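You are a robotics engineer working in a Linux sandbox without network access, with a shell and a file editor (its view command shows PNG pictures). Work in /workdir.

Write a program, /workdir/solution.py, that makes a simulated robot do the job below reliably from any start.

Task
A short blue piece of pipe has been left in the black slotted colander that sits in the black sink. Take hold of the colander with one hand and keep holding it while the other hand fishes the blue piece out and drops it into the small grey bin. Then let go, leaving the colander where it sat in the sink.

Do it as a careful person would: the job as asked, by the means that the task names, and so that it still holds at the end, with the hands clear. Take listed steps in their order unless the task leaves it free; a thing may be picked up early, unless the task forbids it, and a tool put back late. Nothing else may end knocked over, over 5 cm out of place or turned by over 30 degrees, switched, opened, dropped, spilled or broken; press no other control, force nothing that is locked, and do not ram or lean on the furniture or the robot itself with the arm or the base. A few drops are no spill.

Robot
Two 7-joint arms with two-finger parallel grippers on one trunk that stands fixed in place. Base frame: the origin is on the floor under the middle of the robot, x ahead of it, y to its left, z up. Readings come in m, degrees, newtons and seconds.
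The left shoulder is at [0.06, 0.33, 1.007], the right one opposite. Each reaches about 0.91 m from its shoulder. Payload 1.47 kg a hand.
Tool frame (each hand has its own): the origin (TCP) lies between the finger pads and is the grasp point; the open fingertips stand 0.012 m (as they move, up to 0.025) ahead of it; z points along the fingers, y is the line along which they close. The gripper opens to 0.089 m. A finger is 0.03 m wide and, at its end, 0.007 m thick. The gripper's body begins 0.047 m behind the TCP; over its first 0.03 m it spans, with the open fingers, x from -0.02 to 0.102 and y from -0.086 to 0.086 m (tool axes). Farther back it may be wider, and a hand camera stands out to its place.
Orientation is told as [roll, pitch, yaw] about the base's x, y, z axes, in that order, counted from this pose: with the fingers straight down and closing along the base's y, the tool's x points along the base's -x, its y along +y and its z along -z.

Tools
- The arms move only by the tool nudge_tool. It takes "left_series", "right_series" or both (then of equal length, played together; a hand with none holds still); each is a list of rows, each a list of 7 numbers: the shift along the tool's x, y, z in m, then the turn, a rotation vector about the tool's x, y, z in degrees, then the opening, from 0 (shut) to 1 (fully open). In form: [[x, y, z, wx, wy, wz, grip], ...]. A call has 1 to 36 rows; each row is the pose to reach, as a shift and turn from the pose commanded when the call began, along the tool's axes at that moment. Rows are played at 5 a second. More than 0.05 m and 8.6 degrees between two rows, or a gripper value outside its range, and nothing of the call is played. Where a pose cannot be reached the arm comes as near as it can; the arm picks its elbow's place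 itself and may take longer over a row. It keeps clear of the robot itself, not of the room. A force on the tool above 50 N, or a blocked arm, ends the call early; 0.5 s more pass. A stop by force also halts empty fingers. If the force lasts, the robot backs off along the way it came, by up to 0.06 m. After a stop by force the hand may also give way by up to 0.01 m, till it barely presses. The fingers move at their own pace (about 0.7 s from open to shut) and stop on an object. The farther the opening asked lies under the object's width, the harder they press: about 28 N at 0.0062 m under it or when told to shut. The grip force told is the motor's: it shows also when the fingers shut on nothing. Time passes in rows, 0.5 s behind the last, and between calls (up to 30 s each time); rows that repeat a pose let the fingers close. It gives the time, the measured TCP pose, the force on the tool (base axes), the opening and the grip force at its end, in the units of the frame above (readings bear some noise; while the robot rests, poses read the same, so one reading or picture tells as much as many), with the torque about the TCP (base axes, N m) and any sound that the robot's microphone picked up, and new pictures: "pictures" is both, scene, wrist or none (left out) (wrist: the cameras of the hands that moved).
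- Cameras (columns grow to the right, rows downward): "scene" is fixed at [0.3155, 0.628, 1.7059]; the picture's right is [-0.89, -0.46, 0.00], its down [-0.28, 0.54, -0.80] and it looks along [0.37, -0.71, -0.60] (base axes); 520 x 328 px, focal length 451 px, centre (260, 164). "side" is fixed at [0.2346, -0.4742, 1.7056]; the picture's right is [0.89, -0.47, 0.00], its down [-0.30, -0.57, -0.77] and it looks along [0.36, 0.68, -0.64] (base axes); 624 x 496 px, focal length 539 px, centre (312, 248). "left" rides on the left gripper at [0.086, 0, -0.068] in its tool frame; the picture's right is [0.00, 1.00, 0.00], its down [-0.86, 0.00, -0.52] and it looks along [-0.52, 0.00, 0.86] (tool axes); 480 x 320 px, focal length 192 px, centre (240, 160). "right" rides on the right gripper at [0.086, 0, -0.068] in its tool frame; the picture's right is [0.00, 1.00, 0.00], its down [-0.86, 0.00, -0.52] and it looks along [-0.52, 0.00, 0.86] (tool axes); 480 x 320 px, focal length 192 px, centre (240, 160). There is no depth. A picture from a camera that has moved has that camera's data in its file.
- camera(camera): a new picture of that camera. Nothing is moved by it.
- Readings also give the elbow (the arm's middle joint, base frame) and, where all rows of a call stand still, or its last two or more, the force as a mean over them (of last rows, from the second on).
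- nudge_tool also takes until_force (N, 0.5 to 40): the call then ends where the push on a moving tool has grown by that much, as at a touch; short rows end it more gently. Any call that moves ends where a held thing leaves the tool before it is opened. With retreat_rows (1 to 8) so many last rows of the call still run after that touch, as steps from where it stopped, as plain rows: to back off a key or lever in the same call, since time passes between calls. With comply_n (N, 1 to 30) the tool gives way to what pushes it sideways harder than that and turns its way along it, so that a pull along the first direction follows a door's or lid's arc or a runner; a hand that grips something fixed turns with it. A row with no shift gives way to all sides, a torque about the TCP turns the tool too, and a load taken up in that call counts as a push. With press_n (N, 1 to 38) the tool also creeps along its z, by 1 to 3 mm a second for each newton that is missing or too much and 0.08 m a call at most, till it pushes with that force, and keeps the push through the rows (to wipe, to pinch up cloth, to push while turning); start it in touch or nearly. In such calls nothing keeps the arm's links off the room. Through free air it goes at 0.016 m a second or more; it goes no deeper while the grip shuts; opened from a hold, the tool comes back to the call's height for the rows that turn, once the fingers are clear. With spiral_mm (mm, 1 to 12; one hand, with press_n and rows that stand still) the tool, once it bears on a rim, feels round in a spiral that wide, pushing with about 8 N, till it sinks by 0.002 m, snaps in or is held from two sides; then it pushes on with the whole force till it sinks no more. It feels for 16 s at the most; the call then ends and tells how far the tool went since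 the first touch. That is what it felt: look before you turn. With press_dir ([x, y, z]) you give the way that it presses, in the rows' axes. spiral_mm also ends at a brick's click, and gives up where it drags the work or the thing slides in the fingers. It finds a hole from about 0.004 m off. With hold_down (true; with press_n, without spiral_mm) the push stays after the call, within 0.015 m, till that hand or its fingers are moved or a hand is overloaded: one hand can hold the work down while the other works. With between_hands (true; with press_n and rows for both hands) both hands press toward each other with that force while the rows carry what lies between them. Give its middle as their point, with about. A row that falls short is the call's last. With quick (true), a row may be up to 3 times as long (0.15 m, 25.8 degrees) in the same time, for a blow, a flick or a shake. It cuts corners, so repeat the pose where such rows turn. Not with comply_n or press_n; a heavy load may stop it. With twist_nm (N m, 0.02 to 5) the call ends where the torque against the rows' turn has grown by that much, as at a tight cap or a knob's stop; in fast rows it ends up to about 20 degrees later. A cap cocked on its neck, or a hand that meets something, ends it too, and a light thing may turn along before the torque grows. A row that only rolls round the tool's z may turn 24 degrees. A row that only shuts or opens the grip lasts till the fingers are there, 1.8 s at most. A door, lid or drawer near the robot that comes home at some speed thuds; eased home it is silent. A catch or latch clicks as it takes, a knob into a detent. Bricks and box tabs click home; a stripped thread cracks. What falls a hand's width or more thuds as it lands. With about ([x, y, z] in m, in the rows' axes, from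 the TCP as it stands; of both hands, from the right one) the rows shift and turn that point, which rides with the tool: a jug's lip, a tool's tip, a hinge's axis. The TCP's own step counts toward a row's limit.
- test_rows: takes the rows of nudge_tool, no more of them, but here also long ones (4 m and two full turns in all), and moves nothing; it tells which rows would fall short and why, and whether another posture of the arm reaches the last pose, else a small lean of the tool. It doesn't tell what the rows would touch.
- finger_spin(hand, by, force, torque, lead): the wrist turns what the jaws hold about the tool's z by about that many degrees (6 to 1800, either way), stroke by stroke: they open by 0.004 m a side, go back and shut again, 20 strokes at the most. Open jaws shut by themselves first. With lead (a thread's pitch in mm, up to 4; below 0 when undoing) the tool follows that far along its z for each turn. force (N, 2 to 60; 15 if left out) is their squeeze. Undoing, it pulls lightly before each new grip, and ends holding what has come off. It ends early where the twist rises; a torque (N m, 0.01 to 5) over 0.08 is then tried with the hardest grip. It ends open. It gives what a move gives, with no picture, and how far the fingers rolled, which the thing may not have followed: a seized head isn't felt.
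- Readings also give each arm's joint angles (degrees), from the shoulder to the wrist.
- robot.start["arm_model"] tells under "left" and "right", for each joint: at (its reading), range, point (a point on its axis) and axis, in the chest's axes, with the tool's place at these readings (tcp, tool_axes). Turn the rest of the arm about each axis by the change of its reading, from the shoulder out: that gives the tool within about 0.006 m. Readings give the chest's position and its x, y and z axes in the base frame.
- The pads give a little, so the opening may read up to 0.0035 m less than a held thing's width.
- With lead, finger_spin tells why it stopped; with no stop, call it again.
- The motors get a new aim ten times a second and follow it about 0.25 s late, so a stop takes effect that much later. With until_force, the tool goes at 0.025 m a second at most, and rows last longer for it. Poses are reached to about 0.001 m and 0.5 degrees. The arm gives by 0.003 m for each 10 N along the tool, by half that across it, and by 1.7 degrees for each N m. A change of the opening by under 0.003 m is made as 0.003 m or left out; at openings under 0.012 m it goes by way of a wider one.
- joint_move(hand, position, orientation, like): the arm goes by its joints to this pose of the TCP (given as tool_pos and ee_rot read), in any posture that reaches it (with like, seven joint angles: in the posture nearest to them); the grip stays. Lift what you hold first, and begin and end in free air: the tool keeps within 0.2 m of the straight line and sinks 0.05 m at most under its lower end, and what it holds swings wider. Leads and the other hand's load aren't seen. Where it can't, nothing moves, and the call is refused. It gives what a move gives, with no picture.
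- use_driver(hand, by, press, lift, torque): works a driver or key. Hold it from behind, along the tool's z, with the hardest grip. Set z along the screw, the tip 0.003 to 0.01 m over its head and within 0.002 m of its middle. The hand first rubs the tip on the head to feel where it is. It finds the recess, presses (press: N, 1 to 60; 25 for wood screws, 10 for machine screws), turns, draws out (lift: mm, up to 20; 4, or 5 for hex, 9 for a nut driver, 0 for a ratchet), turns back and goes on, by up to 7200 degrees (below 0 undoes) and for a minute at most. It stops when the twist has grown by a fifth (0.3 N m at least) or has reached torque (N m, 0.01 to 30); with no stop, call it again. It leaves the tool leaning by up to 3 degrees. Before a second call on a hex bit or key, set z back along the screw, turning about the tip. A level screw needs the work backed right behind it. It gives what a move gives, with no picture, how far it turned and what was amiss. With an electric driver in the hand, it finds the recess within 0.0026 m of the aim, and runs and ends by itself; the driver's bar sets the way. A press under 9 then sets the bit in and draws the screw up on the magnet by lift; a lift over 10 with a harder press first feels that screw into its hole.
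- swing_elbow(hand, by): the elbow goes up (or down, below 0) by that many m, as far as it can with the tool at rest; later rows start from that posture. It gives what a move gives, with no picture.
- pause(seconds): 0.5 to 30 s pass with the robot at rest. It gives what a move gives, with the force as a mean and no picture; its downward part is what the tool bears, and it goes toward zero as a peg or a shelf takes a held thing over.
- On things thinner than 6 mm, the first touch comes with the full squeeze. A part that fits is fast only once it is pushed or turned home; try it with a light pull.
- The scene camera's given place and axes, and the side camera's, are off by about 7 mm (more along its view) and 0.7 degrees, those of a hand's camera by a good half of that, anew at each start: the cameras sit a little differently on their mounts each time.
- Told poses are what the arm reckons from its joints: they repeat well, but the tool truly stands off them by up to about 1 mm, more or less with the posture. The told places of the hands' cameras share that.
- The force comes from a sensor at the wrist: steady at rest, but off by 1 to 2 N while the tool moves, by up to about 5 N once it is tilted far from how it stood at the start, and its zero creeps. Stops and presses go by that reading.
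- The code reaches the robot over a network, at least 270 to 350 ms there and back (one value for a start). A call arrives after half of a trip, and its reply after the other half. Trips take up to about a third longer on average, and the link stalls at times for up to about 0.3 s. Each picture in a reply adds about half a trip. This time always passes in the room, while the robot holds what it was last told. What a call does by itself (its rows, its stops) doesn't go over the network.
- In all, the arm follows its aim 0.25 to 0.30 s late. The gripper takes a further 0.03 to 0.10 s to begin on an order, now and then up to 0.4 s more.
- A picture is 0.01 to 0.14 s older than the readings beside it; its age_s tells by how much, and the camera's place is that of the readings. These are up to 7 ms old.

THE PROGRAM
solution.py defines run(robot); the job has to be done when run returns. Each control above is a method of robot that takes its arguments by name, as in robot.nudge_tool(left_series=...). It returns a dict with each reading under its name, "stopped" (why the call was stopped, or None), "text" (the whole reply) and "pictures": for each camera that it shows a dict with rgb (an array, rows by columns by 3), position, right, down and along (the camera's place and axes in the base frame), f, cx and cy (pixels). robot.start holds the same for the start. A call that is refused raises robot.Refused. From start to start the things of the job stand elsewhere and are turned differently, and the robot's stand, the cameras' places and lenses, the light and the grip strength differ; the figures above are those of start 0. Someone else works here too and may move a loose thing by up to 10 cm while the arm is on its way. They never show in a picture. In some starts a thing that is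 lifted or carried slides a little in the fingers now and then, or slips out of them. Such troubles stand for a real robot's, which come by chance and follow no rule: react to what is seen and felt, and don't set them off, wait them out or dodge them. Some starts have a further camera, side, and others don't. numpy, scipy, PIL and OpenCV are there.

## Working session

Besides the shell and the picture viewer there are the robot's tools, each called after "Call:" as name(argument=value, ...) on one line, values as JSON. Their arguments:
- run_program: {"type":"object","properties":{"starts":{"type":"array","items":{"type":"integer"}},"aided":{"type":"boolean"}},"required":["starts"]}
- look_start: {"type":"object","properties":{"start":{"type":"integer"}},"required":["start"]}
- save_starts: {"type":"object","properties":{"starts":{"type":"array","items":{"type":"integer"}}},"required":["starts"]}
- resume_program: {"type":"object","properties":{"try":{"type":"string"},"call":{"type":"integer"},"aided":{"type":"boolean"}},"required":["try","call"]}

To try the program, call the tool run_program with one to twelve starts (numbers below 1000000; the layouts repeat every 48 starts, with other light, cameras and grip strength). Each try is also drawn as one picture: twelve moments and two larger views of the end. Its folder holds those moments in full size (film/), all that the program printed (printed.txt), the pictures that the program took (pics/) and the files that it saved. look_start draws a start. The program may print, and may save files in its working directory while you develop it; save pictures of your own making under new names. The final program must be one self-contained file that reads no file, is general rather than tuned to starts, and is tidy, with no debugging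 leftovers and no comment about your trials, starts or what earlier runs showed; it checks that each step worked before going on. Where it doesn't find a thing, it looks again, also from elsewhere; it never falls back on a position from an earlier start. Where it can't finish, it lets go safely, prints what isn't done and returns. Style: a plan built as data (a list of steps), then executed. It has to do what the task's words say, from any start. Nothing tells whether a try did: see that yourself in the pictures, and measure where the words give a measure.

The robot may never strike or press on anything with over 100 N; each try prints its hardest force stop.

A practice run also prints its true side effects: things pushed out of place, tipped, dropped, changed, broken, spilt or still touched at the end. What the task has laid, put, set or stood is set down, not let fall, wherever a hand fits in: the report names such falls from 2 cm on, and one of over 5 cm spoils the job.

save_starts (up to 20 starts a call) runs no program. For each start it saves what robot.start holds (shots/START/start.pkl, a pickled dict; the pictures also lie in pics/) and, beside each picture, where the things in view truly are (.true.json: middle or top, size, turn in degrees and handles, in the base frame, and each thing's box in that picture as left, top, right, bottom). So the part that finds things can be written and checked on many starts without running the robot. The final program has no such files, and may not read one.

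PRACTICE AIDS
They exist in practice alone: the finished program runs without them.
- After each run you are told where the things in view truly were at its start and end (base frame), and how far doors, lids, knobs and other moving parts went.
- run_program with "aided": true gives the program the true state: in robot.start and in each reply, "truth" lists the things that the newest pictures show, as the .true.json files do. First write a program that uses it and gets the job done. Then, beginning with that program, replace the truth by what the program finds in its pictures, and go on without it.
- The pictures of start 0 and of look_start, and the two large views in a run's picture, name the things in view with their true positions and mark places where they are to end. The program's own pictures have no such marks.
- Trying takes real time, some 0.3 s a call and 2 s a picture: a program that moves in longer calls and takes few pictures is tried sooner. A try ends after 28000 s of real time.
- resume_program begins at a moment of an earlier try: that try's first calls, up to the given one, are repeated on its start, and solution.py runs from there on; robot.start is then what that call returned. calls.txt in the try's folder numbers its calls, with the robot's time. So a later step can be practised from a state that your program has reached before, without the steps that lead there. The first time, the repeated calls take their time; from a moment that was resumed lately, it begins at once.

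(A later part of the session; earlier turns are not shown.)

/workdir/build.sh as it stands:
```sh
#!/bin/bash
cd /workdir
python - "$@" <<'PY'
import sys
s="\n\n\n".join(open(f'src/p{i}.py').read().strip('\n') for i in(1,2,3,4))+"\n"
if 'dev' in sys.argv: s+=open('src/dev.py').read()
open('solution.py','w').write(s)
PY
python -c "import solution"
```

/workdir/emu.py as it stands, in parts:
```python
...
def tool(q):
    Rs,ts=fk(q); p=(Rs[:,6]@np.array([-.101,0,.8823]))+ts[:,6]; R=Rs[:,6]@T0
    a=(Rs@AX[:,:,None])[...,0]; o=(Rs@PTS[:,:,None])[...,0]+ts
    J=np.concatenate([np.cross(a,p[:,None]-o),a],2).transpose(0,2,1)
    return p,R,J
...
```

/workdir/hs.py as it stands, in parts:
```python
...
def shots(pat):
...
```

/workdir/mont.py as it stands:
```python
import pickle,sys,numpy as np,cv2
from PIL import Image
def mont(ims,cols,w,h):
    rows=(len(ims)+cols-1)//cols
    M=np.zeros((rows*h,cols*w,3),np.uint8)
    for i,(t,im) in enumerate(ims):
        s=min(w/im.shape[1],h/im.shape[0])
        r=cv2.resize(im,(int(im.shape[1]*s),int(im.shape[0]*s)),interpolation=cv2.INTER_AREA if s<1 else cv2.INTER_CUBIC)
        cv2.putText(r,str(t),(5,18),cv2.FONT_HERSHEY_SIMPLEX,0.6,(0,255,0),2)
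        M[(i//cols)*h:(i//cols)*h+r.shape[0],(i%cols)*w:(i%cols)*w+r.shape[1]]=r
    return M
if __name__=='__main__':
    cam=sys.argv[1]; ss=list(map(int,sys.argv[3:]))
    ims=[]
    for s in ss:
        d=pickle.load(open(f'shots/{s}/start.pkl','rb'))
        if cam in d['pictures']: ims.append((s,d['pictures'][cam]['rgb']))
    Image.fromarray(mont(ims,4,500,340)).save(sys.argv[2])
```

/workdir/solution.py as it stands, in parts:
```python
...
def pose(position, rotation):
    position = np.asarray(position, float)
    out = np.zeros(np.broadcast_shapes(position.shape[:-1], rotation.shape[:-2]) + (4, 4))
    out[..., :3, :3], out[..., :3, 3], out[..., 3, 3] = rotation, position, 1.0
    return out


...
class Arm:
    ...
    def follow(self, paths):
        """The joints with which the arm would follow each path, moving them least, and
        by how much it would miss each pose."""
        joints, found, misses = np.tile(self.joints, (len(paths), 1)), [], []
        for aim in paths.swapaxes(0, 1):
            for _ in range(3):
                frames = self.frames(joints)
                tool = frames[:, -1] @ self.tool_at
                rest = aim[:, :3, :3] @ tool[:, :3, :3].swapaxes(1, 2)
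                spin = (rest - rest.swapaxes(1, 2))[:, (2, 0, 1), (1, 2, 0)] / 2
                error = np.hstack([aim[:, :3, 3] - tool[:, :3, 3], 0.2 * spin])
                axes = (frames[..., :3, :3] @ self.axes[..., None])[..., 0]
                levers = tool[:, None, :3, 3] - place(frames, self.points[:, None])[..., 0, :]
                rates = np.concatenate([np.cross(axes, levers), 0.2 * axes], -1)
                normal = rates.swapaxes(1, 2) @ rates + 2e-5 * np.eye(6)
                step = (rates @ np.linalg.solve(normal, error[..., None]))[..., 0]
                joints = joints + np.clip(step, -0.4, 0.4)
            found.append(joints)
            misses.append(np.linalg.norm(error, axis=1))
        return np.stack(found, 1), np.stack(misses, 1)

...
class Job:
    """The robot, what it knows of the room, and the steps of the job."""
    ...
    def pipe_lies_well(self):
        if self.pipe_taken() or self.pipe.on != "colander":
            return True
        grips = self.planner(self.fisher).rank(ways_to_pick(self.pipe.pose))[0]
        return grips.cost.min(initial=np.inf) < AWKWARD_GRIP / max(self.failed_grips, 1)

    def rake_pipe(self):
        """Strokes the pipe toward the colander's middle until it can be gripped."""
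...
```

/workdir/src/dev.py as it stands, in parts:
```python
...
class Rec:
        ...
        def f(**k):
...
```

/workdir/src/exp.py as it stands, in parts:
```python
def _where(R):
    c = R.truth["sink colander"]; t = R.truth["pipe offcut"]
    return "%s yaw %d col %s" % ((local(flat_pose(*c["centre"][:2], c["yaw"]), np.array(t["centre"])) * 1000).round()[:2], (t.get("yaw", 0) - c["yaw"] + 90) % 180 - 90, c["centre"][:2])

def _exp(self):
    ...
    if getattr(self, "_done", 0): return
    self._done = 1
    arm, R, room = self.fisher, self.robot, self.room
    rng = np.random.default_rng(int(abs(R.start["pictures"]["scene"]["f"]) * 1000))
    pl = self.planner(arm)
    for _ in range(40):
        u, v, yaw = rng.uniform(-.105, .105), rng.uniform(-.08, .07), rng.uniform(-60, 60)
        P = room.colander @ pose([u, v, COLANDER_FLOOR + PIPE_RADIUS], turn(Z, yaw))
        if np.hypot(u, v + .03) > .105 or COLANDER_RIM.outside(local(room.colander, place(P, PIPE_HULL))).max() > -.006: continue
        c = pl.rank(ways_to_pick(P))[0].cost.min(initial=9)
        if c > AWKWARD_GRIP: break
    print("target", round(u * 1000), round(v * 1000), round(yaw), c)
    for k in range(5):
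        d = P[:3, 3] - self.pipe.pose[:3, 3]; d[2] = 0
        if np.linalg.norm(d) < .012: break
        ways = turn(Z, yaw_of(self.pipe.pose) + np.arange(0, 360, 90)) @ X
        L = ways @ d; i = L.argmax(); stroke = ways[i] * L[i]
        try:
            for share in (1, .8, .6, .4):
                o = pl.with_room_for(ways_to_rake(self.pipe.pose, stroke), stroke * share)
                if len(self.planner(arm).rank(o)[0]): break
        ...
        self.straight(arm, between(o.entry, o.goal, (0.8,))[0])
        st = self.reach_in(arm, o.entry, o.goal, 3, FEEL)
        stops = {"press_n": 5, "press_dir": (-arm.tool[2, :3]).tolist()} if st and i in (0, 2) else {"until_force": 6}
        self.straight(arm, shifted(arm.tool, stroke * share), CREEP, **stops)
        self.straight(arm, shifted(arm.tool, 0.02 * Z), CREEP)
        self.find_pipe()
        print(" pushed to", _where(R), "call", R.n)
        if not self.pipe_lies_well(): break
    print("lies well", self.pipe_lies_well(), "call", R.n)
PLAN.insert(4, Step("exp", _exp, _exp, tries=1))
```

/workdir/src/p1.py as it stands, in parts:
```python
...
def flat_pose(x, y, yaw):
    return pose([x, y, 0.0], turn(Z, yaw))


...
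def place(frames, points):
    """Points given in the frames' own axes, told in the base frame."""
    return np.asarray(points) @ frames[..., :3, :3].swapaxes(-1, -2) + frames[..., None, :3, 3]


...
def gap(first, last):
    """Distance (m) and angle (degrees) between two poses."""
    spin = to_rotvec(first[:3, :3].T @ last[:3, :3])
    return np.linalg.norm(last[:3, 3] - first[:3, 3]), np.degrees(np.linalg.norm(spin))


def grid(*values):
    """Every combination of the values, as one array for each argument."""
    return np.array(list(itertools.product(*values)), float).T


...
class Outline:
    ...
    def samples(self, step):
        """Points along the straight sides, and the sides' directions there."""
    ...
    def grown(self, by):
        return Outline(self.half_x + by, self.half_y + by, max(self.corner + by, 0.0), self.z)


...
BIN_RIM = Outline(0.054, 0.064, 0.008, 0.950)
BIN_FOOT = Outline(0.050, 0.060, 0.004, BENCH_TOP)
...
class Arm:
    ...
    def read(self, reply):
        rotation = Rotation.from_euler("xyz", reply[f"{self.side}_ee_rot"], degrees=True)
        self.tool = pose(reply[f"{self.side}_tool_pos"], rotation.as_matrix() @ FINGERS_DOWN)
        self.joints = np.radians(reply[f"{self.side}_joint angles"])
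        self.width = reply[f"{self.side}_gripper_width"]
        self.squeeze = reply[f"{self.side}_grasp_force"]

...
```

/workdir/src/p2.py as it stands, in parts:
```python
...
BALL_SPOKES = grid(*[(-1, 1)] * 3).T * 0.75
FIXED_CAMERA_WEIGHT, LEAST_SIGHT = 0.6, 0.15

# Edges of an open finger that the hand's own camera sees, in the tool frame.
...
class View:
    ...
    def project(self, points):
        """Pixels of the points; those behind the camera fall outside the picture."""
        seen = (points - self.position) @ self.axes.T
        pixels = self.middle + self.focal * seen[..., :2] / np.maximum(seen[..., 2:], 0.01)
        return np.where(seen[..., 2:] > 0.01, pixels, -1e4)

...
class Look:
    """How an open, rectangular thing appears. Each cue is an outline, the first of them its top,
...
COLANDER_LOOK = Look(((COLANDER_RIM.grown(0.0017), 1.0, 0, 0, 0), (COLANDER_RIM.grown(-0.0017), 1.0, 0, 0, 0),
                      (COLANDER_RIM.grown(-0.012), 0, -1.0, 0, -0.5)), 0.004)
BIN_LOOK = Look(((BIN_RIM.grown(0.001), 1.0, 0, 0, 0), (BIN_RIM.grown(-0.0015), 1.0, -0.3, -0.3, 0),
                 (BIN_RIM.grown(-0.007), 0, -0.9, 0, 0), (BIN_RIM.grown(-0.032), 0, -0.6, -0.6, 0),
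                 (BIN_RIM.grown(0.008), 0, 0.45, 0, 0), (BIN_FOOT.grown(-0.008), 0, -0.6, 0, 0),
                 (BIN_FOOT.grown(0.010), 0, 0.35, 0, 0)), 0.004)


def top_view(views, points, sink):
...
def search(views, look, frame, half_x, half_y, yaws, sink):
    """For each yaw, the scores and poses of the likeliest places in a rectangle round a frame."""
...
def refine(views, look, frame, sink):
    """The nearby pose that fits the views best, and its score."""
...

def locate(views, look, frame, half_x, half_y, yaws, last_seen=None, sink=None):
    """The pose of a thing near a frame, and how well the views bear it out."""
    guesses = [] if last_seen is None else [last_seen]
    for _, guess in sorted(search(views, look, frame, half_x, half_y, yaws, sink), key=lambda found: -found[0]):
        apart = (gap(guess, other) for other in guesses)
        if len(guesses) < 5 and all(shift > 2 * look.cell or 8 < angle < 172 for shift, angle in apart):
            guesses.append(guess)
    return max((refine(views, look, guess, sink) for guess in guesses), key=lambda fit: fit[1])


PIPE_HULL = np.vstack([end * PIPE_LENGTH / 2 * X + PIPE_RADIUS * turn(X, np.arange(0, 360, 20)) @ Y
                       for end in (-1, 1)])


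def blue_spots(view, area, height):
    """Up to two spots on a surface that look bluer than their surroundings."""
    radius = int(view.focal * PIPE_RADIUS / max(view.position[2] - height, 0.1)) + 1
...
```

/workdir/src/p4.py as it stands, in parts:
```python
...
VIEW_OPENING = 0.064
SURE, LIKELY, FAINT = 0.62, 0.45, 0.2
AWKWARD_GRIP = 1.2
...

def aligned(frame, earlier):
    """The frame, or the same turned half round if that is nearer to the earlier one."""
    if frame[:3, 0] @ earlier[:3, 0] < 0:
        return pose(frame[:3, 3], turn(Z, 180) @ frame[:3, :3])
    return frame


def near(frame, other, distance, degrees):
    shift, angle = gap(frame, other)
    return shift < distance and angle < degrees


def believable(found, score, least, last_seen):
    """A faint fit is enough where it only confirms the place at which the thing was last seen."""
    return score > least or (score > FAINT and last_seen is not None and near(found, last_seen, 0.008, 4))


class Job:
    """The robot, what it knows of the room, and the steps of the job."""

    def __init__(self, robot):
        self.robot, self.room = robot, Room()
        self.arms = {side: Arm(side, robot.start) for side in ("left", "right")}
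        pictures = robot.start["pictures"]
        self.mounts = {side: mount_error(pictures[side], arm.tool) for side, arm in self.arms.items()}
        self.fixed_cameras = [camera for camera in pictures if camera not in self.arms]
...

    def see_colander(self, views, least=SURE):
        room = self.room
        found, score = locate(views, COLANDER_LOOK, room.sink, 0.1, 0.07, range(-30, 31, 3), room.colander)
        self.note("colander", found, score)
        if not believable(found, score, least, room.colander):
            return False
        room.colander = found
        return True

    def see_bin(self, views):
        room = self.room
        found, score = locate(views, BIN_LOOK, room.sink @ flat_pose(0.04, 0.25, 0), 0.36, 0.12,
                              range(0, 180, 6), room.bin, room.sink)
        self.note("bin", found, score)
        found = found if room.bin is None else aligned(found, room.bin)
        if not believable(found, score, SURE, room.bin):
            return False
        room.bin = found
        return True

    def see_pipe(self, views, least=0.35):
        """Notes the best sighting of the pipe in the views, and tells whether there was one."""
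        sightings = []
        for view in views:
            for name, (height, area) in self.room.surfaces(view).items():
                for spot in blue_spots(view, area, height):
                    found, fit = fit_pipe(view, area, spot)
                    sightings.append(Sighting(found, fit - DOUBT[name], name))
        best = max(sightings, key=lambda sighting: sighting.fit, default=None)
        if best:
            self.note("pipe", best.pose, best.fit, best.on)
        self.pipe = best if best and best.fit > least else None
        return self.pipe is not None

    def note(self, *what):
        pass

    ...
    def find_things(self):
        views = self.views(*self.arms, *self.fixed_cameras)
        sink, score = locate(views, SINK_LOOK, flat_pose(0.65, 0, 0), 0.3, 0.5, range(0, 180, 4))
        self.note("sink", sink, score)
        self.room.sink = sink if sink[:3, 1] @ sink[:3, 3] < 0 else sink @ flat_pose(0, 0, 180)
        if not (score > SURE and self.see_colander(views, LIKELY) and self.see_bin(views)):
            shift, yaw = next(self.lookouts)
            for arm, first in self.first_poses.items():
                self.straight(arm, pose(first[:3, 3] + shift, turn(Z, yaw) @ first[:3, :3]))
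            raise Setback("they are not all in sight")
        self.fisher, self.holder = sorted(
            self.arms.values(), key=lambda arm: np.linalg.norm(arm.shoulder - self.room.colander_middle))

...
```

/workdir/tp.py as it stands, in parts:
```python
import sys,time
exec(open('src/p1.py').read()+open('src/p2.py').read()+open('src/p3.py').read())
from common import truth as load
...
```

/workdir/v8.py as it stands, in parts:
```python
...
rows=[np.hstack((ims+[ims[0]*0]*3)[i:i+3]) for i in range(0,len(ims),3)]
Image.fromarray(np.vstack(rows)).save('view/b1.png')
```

Call:
run_program(starts=[44,29,41,45,1,40], aided=true)

```text
start 44: the program ran to its end; ended at 343 s after 142 calls; force stops 0; side effects: none; picture: runs/013_start44/film.png
truly, at the start (base frame, m): sink colander middle [0.764, 0.113, 1.122], turned 135.0 degrees; pipe offcut middle [0.785, 0.134, 1.076], turned 135.0 degrees; parts bin middle [0.532, 0.006, 0.925], turned -28.0 degrees
truly, at the end (base frame, m): sink colander middle [0.766, 0.114, 1.122], turned 134.0 degrees; pipe offcut middle [0.775, 0.104, 1.076], turned 4.0 degrees; parts bin middle [0.532, 0.006, 0.925], turned -28.0 degrees; flanged sink middle [0.735, 0.17, 1.097], turned 135.0 degrees; foam packing block middle [0.781, 0.3, 1.111]; sink bowl middle [0.732, 0.173, 0.977], turned 135.0 degrees; braided tap hose middle [0.989, 0.185, 0.984]; braided tap hose middle [0.995, 0.178, 0.974]
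target 76 15 -35 9.0
  stop@20 stopped in row 18 (left hand): the force on the tool changed by as muc [0.8028, 0.106, 1.1012]
 pushed to [ 62. -29.] yaw 1 col [0.765, 0.114] call 31
  stop@35 stopped in row 15 (left hand): the force on the tool changed by as muc [0.8082, 0.0832, 1.1184]
 pushed to [ 63. -30.] yaw 0 col [0.766, 0.114] call 46
 pushed to [62. 19.] yaw -17 col [0.766, 0.114] call 55
 pushed to [61. 17.] yaw -17 col [0.766, 0.114] call 70
 pushed to [64. 16.] yaw -17 col [0.766, 0.114] call 85
lies well True call 85
Could not drop the pipe into the bin: the bin is not where it was.
Could not drop the pipe into the bin: the bin is not where it was.
Could not drop the pipe into the bin: the bin is not where it was.
Could not drop the pipe into the bin: the bin is not where it was.
Could not drop the pipe into the bin: the bin is not where it was.
Could not drop the pipe into the bin: the bin is not where it was.
Not done: drop the pipe into the bin; let go of the colander; move the hands clear; confirm that the pipe is in the bin; confirm that the colander is in its place.
calls 142 time 342.6

start 29: the program ran to its end; ended at 160 s after 61 calls; force stops 0; side effects: none; picture: runs/013_start29/film.png
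truly, at the start (base frame, m): sink colander middle [0.67, -0.31, 1.122], turned 90.0 degrees; pipe offcut middle [0.7, -0.31, 1.076], turned 90.0 degrees; parts bin middle [0.416, 0.067, 0.925], turned -83.0 degrees; flanged sink middle [0.69, -0.25, 1.097], turned 90.0 degrees
truly, at the end (base frame, m): sink colander middle [0.667, -0.309, 1.122], turned 91.0 degrees; pipe offcut middle [0.418, 0.062, 0.915], turned 73.0 degrees; parts bin middle [0.416, 0.067, 0.925], turned -83.0 degrees; flanged sink middle [0.69, -0.25, 1.097], turned 90.0 degrees; foam packing block middle [0.815, -0.19, 1.111]; sink bowl middle [0.69, -0.245, 0.977], turned 90.0 degrees; drain kit carton middle [0.75, 0.034, 0.957], turned 90.0 degrees
target 89 -8 -20 0.3622973065122433
  stop@20 stopped in row 16 (right hand): the force on the tool changed by as mu [0.7016, -0.3371, 1.1034]
 pushed to [ 86. -23.] yaw 4 col [0.666, -0.309] call 25
 pushed to [ 84. -11.] yaw 12 col [0.667, -0.309] call 34
lies well True call 34
Done: the pipe is in the bin and the colander is where it sat.
calls 61 time 157.9

start 41: the program ran to its end; ended at 141 s after 60 calls; force stops 0; side effects: none; picture: runs/013_start41/film.png
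truly, at the start (base frame, m): sink colander middle [0.693, 0.113, 1.122], turned 135.0 degrees; pipe offcut middle [0.714, 0.134, 1.076], turned 135.0 degrees; parts bin middle [0.479, -0.02, 0.925], turned 105.0 degrees
truly, at the end (base frame, m): sink colander middle [0.693, 0.111, 1.122], turned 136.0 degrees; pipe offcut middle [0.493, 0.001, 0.915], turned 58.0 degrees; parts bin middle [0.479, -0.02, 0.925], turned 105.0 degrees; flanged sink middle [0.665, 0.17, 1.097], turned 135.0 degrees; sink bowl middle [0.661, 0.173, 0.977], turned 135.0 degrees; foam packing block middle [0.711, 0.3, 1.111]
target -92 -59 -35 9.0
  stop@19 stopped in row 14 (left hand): the force on the tool changed by as muc [0.6886, 0.1499, 1.1087]
 pushed to [-89. -33.] yaw 8 col [0.692, 0.111] call 24
 pushed to [-84. -59.] yaw 12 col [0.693, 0.111] call 34
lies well True call 34
Done: the pipe is in the bin and the colander is where it sat.
calls 60 time 139.8

start 45: the program ran to its end; ended at 147 s after 61 calls; force stops 0; side effects: none; picture: runs/013_start45/film.png
truly, at the start (base frame, m): sink colander middle [0.67, -0.21, 1.122], turned 90.0 degrees; pipe offcut middle [0.7, -0.21, 1.076], turned 90.0 degrees; parts bin middle [0.41, 0.042, 0.925], turned -6.0 degrees
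truly, at the end (base frame, m): sink colander middle [0.666, -0.212, 1.122], turned 89.0 degrees; pipe offcut middle [0.43, 0.047, 0.915], turned -165.0 degrees; parts bin middle [0.41, 0.042, 0.925], turned -6.0 degrees; flanged sink middle [0.69, -0.15, 1.097], turned 90.0 degrees; foam packing block middle [0.815, -0.09, 1.111]; sink bowl middle [0.69, -0.145, 0.977], turned 90.0 degrees
target 60 53 -26 1.2758514836964159
 pushed to [-5.  8.] yaw 26 col [0.667, -0.211] call 26
  stop@30 stopped in row 15 (right hand): the force on the tool changed by as mu [0.672, -0.2428, 1.1041]
 pushed to [64. 45.] yaw 26 col [0.666, -0.212] call 35
lies well True call 35
Done: the pipe is in the bin and the colander is where it sat.
calls 61 time 144.9

start 1: the program ran to its end; ended at 199 s after 84 calls; force stops 0; side effects: none; picture: runs/013_start1/film.png
truly, at the start (base frame, m): sink colander middle [0.67, -0.26, 1.122], turned 90.0 degrees; pipe offcut middle [0.7, -0.26, 1.076], turned 90.0 degrees; parts bin middle [0.42, -0.246, 0.925], turned 160.0 degrees
truly, at the end (base frame, m): sink colander middle [0.669, -0.262, 1.122], turned 90.0 degrees; pipe offcut middle [0.423, -0.25, 0.915], turned 32.0 degrees; parts bin middle [0.42, -0.246, 0.925], turned 160.0 degrees; flanged sink middle [0.69, -0.2, 1.097], turned 90.0 degrees; foam packing block middle [0.815, -0.14, 1.111]; sink bowl middle [0.69, -0.195, 0.977], turned 90.0 degrees
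target 15 66 31 0.7102957182155616
 pushed to [-2. 27.] yaw 6 col [0.669, -0.262] call 31
  MOVED sink colander 8mm to [  -3.    7. 1123.] yaw -2 call 38
  MOVED sink colander 8mm to [   3.   -7. 1122.] yaw 2 call 39
 pushed to [-4. 44.] yaw -4 col [0.669, -0.262] call 40
 pushed to [ 4. 70.] yaw -20 col [0.669, -0.262] call 49
  stop@53 stopped in row 18 (right hand): the force on the tool changed by as mu [0.5967, -0.2546, 1.1114]
 pushed to [16. 67.] yaw -19 col [0.669, -0.262] call 58
lies well True call 58
Done: the pipe is in the bin and the colander is where it sat.
calls 84 time 197.3

start 40: the program ran to its end; ended at 155 s after 64 calls; force stops 0; side effects: none; picture: runs/013_start40/film.png
truly, at the start (base frame, m): sink colander middle [0.693, 0.255, 1.122], turned 135.0 degrees; pipe offcut middle [0.714, 0.276, 1.076], turned 135.0 degrees; parts bin middle [0.288, 0.34, 0.925], turned 126.0 degrees
truly, at the end (base frame, m): sink colander middle [0.694, 0.252, 1.122], turned 135.0 degrees; pipe offcut middle [0.289, 0.331, 0.915], turned 90.0 degrees; parts bin middle [0.288, 0.34, 0.925], turned 126.0 degrees; flanged sink middle [0.665, 0.311, 1.097], turned 135.0 degrees; foam packing block middle [0.711, 0.442, 1.111]; drain kit carton middle [0.506, 0.554, 0.957], turned 135.0 degrees; sink bowl middle [0.661, 0.315, 0.977], turned 135.0 degrees
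target 89 -8 -20 0.19495743962862375
 pushed to [ 86. -40.] yaw -15 col [0.694, 0.252] call 29
  stop@33 stopped in row 18 (left hand): the force on the tool changed by as muc [0.6745, 0.3483, 1.1005]
 pushed to [95. -9.] yaw -15 col [0.694, 0.252] call 38
lies well True call 38
Done: the pipe is in the bin and the colander is where it sat.
calls 64 time 153.0
```

```bash
cd /workdir && sed -n '/^ *8[5-9] /,$p' runs/013_start44/trace.txt | cut -c1-200 | head -50; ls runs/013_start44/pics | tail -40 | head -20
```

```text
   85 see pipe [0.709 0.144 1.076] 116 [0.66, 'colander'] err [-1.3 -5. ] yaw -1.3
   route left cost 0.22 margin 0.55 optcost 0.62 open 0.042 lean 12 t 1.2
86 t=211.0 left rows 2 pos [0.6595, 0.1392, 1.2714] J [ 39.  17. -22.  59.  -7.  75.  18.] w 0.0419 gf 0 F [0.2, 0.5, 0.3] 
87 t=216.4 left rows 22 pos [0.6968, 0.1601, 1.2438] J [ 30.  25. -30.  52.  25.  78. 132.] w 0.0419 gf 0 F [0.3, 0.5, 0.3] 
   88 see pipe [0.709 0.139 1.076] 142 [0.22, 'colander'] err [ -0.5 -10.4] yaw 25.4
89 t=220.1 left rows 9 pos [0.7021, 0.1501, 1.1399] J [ 28.  36. -32.  47.  28.  87. 133.] w 0.0419 gf 0 F [0.2, 0.7, 0.4] 
91 t=224.4 left rows 12 pos [0.7072, 0.1474, 1.0952] J [ 25.  42. -30.  41.  29.  92. 134.] w 0.0419 gf 0 F [0.4, 0.5, 0.4] 
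92 t=226.1 left rows 2 pos [0.7071, 0.1477, 1.0942] J [ 25.  42. -30.  41.  29.  92. 134.] w 0.0216 gf 28 F [0.4, 0.6, 0.3] 
93 t=229.7 left rows 13 pos [0.6965, 0.1598, 1.2442] J [ 31.  25. -32.  51.  26.  79. 132.] w 0.0216 gf 28 F [0.6, 0.5, -0.2] 
   route left cost 0.25 margin 1.07 optcost 0.17 open 0.042 lean 30 t 0.5
94 t=235.9 left rows 22 pos [0.5015, -0.0053, 1.0277] J [ 55.   4.  -9. 110. -32.  55.  77.] w 0.0212 gf 28 F [0.2, 0.6, 0.2] 
   97 see bin [0.532 0.004 0.   ] 151 [0.54] err [-0.3 -2.2] yaw -0.5
98 t=243.0 left rows 19 pos [0.5224, 0.0007, 0.9491] J [ 59.  10. -17. 115. -33.  43.  79.] w 0.0212 gf 28 F [0.3, 0.5, 0.0] 
   99 see bin [ 0.458 -0.073  0.   ] -111 [0.3] err [-73.8 -79.2] yaw -82.8
100 t=246.3 left rows 8 pos [0.5005, -0.0062, 1.0283] J [ 60.   4. -15. 109. -30.  56.  76.] w 0.0212 gf 28 F [0.5, 0.8, -0.2] 
   route left cost 0.08 margin 1.09 optcost 0.13 open 0.042 lean 30 t 0.5
101 t=250.0 left rows 9 pos [0.5012, -0.005, 1.0285] J [ 59.   3. -14. 110. -31.  55.  77.] w 0.0212 gf 28 F [0.4, 0.5, 0.0] 
   104 see bin [0.532 0.004 0.   ] 152 [0.52] err [ 0.1 -1.7] yaw -0.4
105 t=256.9 left rows 19 pos [0.522, 0.0008, 0.9484] J [ 56.  10. -14. 115. -33.  44.  80.] w 0.0212 gf 28 F [0.5, 0.5, -0.2] 
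   106 see bin [ 0.458 -0.072  0.   ] -111 [0.3] err [-73.6 -78.5] yaw -82.5
107 t=260.2 left rows 8 pos [0.5002, -0.0058, 1.0286] J [ 58.   4. -12. 110. -31.  56.  76.] w 0.0212 gf 28 F [0.4, 0.6, -0.2] 
   route left cost 0.08 margin 1.07 optcost 0.13 open 0.042 lean 30 t 0.5
108 t=263.8 left rows 9 pos [0.501, -0.0044, 1.0278] J [ 57.   3. -11. 110. -31.  55.  76.] w 0.0212 gf 28 F [0.2, 0.5, -0.1] 
   111 see bin [0.532 0.004 0.   ] 152 [0.51] err [ 0.1 -2. ] yaw -0.4
112 t=270.7 left rows 19 pos [0.5231, 0.0007, 0.9482] J [ 54.  10. -12. 114. -34.  44.  80.] w 0.0212 gf 28 F [0.7, 0.5, -0.3] 
   113 see bin [ 0.454 -0.085  0.   ] -112 [0.29] err [-77.7 -91.5] yaw -84.1
114 t=274.1 left rows 8 pos [0.4999, -0.0056, 1.029] J [ 56.   3. -10. 110. -31.  56.  76.] w 0.0212 gf 28 F [0.5, 0.7, -0.3] 
   route left cost 0.08 margin 1.08 optcost 0.13 open 0.042 lean 30 t 0.5
115 t=277.6 left rows 9 pos [0.5011, -0.0052, 1.029] J [ 55.   3.  -9. 110. -31.  55.  77.] w 0.0212 gf 28 F [0.6, 0.5, 0.0] 
   118 see bin [0.532 0.005 0.   ] 151 [0.48] err [ 0.4 -1.1] yaw -0.7
119 t=284.5 left rows 19 pos [0.5231, 0.0019, 0.9477] J [ 59.  10. -17. 115. -33.  43.  79.] w 0.0212 gf 28 F [0.4, 0.5, -0.2] 
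   120 see bin [ 0.464 -0.086  0.   ] 159 [0.33] err [-67.8 -92. ] yaw 6.7
121 t=288.0 left rows 8 pos [0.5014, -0.005, 1.0294] J [ 60.   4. -15. 109. -30.  56.  75.] w 0.0212 gf 28 F [0.6, 0.4, -0.6] 
   route left cost 0.08 margin 1.07 optcost 0.13 open 0.042 lean 30 t 0.5
122 t=291.6 left rows 9 pos [0.5006, -0.0045, 1.0273] J [ 60.   4. -14. 110. -31.  55.  77.] w 0.0212 gf 28 F [0.5, 0.4, -0.4] 
   125 see bin [0.532 0.004 0.   ] 151 [0.53] err [-0.2 -2.4] yaw -0.7
126 t=298.4 left rows 19 pos [0.5232, -0.0003, 0.9488] J [ 57.  10. -15. 114. -33.  44.  80.] w 0.0212 gf 28 F [0.5, 0.7, -0.3] 
   127 see bin [ 0.458 -0.078  0.   ] -112 [0.3] err [-74.4 -83.9] yaw -84.0
128 t=301.8 left rows 8 pos [0.4996, -0.0056, 1.0284] J [ 58.   3. -12. 110. -31.  56.  76.] w 0.0212 gf 29 F [0.5, 0.5, -0.8] 
   route left cost 0.08 margin 1.08 optcost 0.13 open 0.042 lean 30 t 0.5
129 t=305.3 left rows 9 pos [0.5012, -0.0059, 1.0282] J [ 57.   4. -11. 109. -31.  56.  76.] w 0.0212 gf 28 F [0.7, 0.6, -0.3] 
   132 see bin [0.532 0.004 0.   ] 152 [0.56] err [-0.1 -2.1] yaw -0.4
133 t=312.2 left rows 19 pos [0.5225, 0.0007, 0.9484] J [ 54.  10. -12. 115. -34.  44.  80.] w 0.0212 gf 28 F [0.5, 0.5, -0.3] 
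   134 see bin [ 0.452 -0.09   0.   ] -112 [0.31] err [-80.2 -96.2] yaw -83.9
135 t=315.5 left rows 8 pos [0.5003, -0.0062, 1.0286] J [ 56.   4. -10. 110. -31.  56.  76.] w 0.0212 gf 28 F [0.4, 0.7, -0.6] 
   route left cost 0.28 margin 0.86 optcost 0.23 open 0.042 lean 30 t 0.6
136 t=321.3 left rows 21 pos [0.7172, 0.1357, 1.2559] J [ 28.  28. -27.  47.  25.  74.   7.] w 0.0212 gf 28 F [0.5, 0.5, -0.4] 
137 t=326.0 left rows 18 pos [0.7349, 0.1239, 1.1821] J [ 33.  29. -30.  59.  26.  66.   5.] w 0.0212 gf 27 F [0.3, 0.5, -0.2] 
138 t=330.6 left rows 18 pos [0.7535, 0.1142, 1.1101] J [ 32.  33. -28.  63.  27.  60.   5.] w 0.0212 gf 28 F [0.6, 0.5, -0.4] 
139 t=332.4 left rows 2 pos [0.7536, 0.1144, 1.11] J [ 32.  33. -28.  63.  27.  60.   5.] w 0.0416 gf 0 F [0.5, 0.5, -0.3] 
129_left.json
129_left.png
130_scene.json
130_scene.png
131_side.json
131_side.png
133_left.json
133_left.png
136_left.json
136_left.png
137_scene.json
137_scene.png
138_side.json
138_side.png
140_left.json
140_left.png
143_left.json
143_left.png
144_scene.json
144_scene.png
```

```bash
cd /workdir && cat > v9.py <<'E'
from hs import *
ims=[]
for spec in sys.argv[1:]:
  run_,call=spec.split(':')
  for tag,job,c,mk,th,rgb in shots('runs/'+run_):
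    if tag.split(':')[1]!=call: continue
    v=mk(); im=(255*(rgb/255)**.7).astype(np.uint8).copy()
    for o in (BIN_RIM,BIN_FOOT):
        for p in v.project(place(job.room.bin,o.samples(.01)[0])): cv2.circle(im,tuple(int(x) for x in p),1,(0,255,0),-1)
    im=cv2.resize(im,(480,320)); cv2.putText(im,tag[4:],(3,14),0,.5,(255,255,0),1); ims.append(im)
    print(tag, refine([v],BIN_LOOK,job.room.bin,job.room.sink)[1])
rows=[np.hstack((ims+[ims[0]*0]*3)[i:i+3]) for i in range(0,len(ims),3)]
Image.fromarray(np.vstack(rows)).save('view/b1.png')
E
python v9.py 013_start44:95 013_start44:96 013_start44:97 013_start44:99 013_start44:88 013_start44:90
```

```text
013_start44:95:left 0.4337927445208466
013_start44:96:scene 0.10464036157401568
013_start44:97:side 0.2598906708834077
013_start44:99:left 0.15738823612825
013_start44:88:left 0.0
013_start44:90:left 0.0
```

View /workdir/view/b1.png

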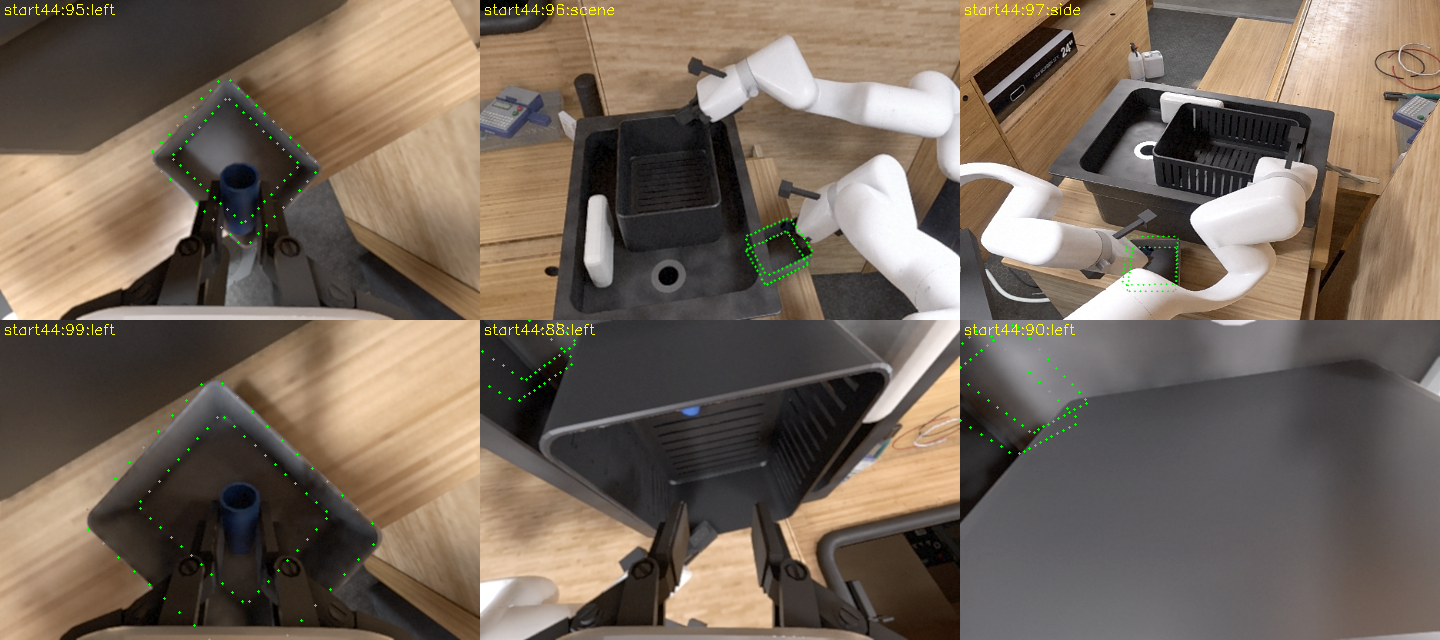

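```bash
cd /workdir && cat > t9.py <<'E'
from hs import *
def look(k): return Look(tuple((o,e,w,d*k,b) for o,e,w,d,b in BIN_LOOK.cues),.004)
R={0:[],1:[]}
for tag,job,c,mk,th,rgb in shots(sys.argv[1]):
    if job.load is None or c not in job.arms or job.arms[c] is not job.fisher or np.linalg.norm(job.fisher.tool[:3,3]-job.room.bin_middle)>.18: continue
    if '009_start13' in tag and int(tag.split(':')[1])>36: continue
    if '013_start44' in tag and int(tag.split(':')[1])>107: continue
    v=mk(); room=job.room
    for k in R:
        L=look(k)
        fits=[refine([v],L,g,room.sink) for _,g in sorted(search([v],L,room.sink@flat_pose(.04,.25,0),.36,.12,range(0,180,6),room.sink),key=lambda f:-f[0])[:12]]
        t=refine([v],L,room.bin,room.sink)
        wrong=max([s for F,s in fits if not near(aligned(F,room.bin),room.bin,.015,10)],default=0)
        R[k].append((round(float(t[1]),2),round(float(wrong),2),round(gap(t[0],room.bin)[0]*1000,1),tag))
for k in R:
    A=np.array([r[:3] for r in R[k]]); print(k,len(A),np.percentile(A,[0,5,50,95,100],axis=0).T.tolist()); print('  ',sorted(R[k],key=lambda r:r[0]-r[1])[:4])
E
(python t9.py 'runs/009*' ; python t9.py 'runs/013*') > /tmp/a.txt 2>&1 & python t9.py 'runs/01[01]*' > /tmp/b.txt 2>&1; wait; cat /tmp/a.txt /tmp/b.txt
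```

```text
0 25 [[0.63, 0.796, 1.04, 1.5339999999999996, 1.63], [0.0, 0.326, 0.68, 1.0279999999999998, 1.05], [0.3, 0.8200000000000001, 2.2, 3.4, 4.0]]
   [(0.94, 0.69, np.float64(4.0), '009_start10:29:right'), (1.04, 0.78, np.float64(3.4), '009_start3:29:right'), (0.95, 0.68, np.float64(2.1), '009_start21:37:right'), (1.0, 0.73, np.float64(2.4), '009_start12:29:right')]
1 25 [[0.49, 0.668, 0.98, 1.4719999999999995, 1.56], [0.22, 0.364, 0.62, 0.8899999999999999, 0.99], [0.5, 0.72, 2.1, 3.439999999999999, 4.0]]
   [(0.65, 0.47, np.float64(0.8), '009_start9:30:right'), (0.74, 0.52, np.float64(2.4), '009_start21:37:right'), (0.99, 0.75, np.float64(3.5), '009_start3:29:right'), (0.93, 0.67, np.float64(4.0), '009_start10:29:right')]
0 14 [[0.48, 0.493, 1.08, 1.494, 1.52], [0.33, 0.382, 0.64, 1.024, 1.05], [0.2, 0.7850000000000001, 1.85, 2.8699999999999997, 3.0]]
   [(0.48, 0.41, np.float64(2.2), '013_start44:106:left'), (0.71, 0.63, np.float64(2.8), '013_start29:48:right'), (0.5, 0.33, np.float64(1.9), '013_start44:99:left'), (0.68, 0.46, np.float64(1.5), '013_start44:102:left')]
1 14 [[0.14, 0.153, 0.995, 1.3705, 1.39], [0.29, 0.2965, 0.545, 0.7955, 0.88], [0.2, 0.395, 1.95, 2.44, 2.7]]
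   [(0.14, 0.32, np.float64(2.3), '013_start44:106:left'), (0.16, 0.3, np.float64(2.1), '013_start44:99:left'), (0.42, 0.4, np.float64(1.8), '013_start44:102:left'), (0.43, 0.4, np.float64(2.0), '013_start44:95:left')]
0 48 [[0.57, 0.7235, 1.135, 1.553, 1.64], [0.31, 0.4185, 0.76, 0.9265, 0.95], [0.1, 0.23500000000000001, 1.4, 2.9, 3.8]]
   [(0.72, 0.75, np.float64(0.6), '010_start16:30:left'), (0.57, 0.36, np.float64(3.8), '011_start33:29:left'), (0.98, 0.76, np.float64(2.1), '011_start32:28:right'), (0.79, 0.57, np.float64(1.6), '011_start34:29:left')]
1 48 [[0.46, 0.644, 0.99, 1.43, 1.58], [0.16, 0.24400000000000002, 0.615, 0.8765, 0.91], [0.1, 0.335, 1.3, 2.8599999999999994, 3.7]]
   [(0.67, 0.71, np.float64(2.5), '010_start16:30:left'), (0.8, 0.66, np.float64(3.1), '011_start39:31:right'), (0.46, 0.29, np.float64(3.7), '011_start33:29:left'), (0.74, 0.56, np.float64(2.2), '011_start32:28:right')]
```

```bash
cd /workdir && python - <<'E'
s=open('src/p2.py').read()
s=s.replace('''                 (BIN_FOOT.grown(0.010), 0, 0.35, 0, 0)), 0.004)
''','''                 (BIN_FOOT.grown(0.010), 0, 0.35, 0, 0)), 0.004)
SHADED_BIN_LOOK = Look(tuple((outline, edge, wood, 0, 0) for outline, edge, wood, *_ in BIN_LOOK.cues), 0.004)
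''')
old=s[s.index("def locate("):s.index("PIPE_HULL = ")]
new='''def locate(views, look, frame, half_x, half_y, yaws, last_seen=None, sink=None):
    """The pose of a thing near a frame, and how well the views bear it out. A fit that only
    confirms the place at which the thing was last seen counts for more."""
    guesses = [] if last_seen is None else [last_seen]
    for _, guess in sorted(search(views, look, frame, half_x, half_y, yaws, sink), key=lambda found: -found[0]):
        apart = (gap(guess, other) for other in guesses)
        if len(guesses) < 5 and all(shift > 2 * look.cell or 8 < angle < 172 for shift, angle in apart):
            guesses.append(guess)
    fits = [refine(views, look, guess, sink) for guess in guesses]
    if last_seen is not None:
        fits = [(aligned(found, last_seen), score) for found, score in fits]
        fits = [(found, score + CONFIRMED * near(found, last_seen, 0.008, 4)) for found, score in fits]
    return max(fits, key=lambda fit: fit[1])


'''
s=s.replace(old,new)
s=s.replace("FIXED_CAMERA_WEIGHT, LEAST_SIGHT = 0.6, 0.15\n","FIXED_CAMERA_WEIGHT, LEAST_SIGHT, CONFIRMED = 0.6, 0.15, 0.3\n")
open('src/p2.py','w').write(s)

s=open('src/p4.py').read()
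helpers=s[s.index("def aligned("):s.index("def believable(")]
s=s.replace(s[s.index("def aligned("):s.index("class Job:")],"")
s=s.replace("SURE, LIKELY, FAINT = 0.62, 0.45, 0.2","SURE, LIKELY = 0.62, 0.45")
old=s[s.index("    def see_colander("):s.index("    def see_pipe(")]
new='''    def see_colander(self, views, least=SURE):
        room = self.room
        found, score = locate(views, COLANDER_LOOK, room.sink, 0.1, 0.07, range(-30, 31, 3), room.colander)
        self.note("colander", found, score)
        if score > least:
            room.colander = found
        return score > least

    def see_bin(self, views, look=SHADED_BIN_LOOK):
        room = self.room
        found, score = locate(views, look, room.sink @ flat_pose(0.04, 0.25, 0), 0.36, 0.12,
                              range(0, 180, 6), room.bin, room.sink)
        self.note("bin", found, score)
        if score > SURE:
            room.bin = found
        return score > SURE

'''
s=s.replace(old,new)
s=s.replace("and self.see_bin(views)):","and self.see_bin(views, BIN_LOOK)):")
open('src/p4.py','w').write(s)
s=open('src/p1.py').read()
s=s.replace("def grid(*values):",helpers+"def grid(*values):")
open('src/p1.py','w').write(s)
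E
grep -n "see colander" runs/01[013]*/trace.txt | awk '{for(i=1;i<=NF;i++) if($i ~ /^\[[0-9.]+\]$/) print $i}' | sort | head -10 | tr '\n' ' '; grep -n "def near" -B12 -A6 src/p1.py
```

```text
[0.72] [0.79] [0.88] [0.88] [0.92] [0.93] [0.95] [0.95] [0.96] [0.96] 79-    """Distance (m) and angle (degrees) between two poses."""
80-    spin = to_rotvec(first[:3, :3].T @ last[:3, :3])
81-    return np.linalg.norm(last[:3, 3] - first[:3, 3]), np.degrees(np.linalg.norm(spin))
82-
83-
84-def aligned(frame, earlier):
85-    """The frame, or the same turned half round if that is nearer to the earlier one."""
86-    if frame[:3, 0] @ earlier[:3, 0] < 0:
87-        return pose(frame[:3, 3], turn(Z, 180) @ frame[:3, :3])
88-    return frame
89-
90-
91:def near(frame, other, distance, degrees):
92-    shift, angle = gap(frame, other)
93-    return shift < distance and angle < degrees
94-
95-
96-def grid(*values):
97-    """Every combination of the values, as one array for each argument."""
```

```bash
cd /workdir && python - <<'E'
s=open('src/exp.py').read()
s=s.replace('''    print("lies well", self.pipe_lies_well(), "call", R.n)
''','''    print("lies well", self.pipe_lies_well(), "call", R.n)
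    real = Job.pipe_lies_well
    def strict(s):
        print("  raked to", _where(R), "call", R.n)
        return np.linalg.norm((s.pipe.pose[:3, 3] - s.room.colander_middle)[:2]) < .035
    Job.pipe_lies_well = strict
    try: self.rake_pipe()
    finally: Job.pipe_lies_well = real
''').replace("range(5)","range(3)").replace("np.hypot(u, v + .03) > .105","np.hypot(u, v + .03) > .15 or abs(u) < .07 or abs(v) < .04")
open('src/exp.py','w').write(s)
E
./build.sh dev && cat src/exp.py >> solution.py && python -c "import solution"
```

```text
(no output)
```

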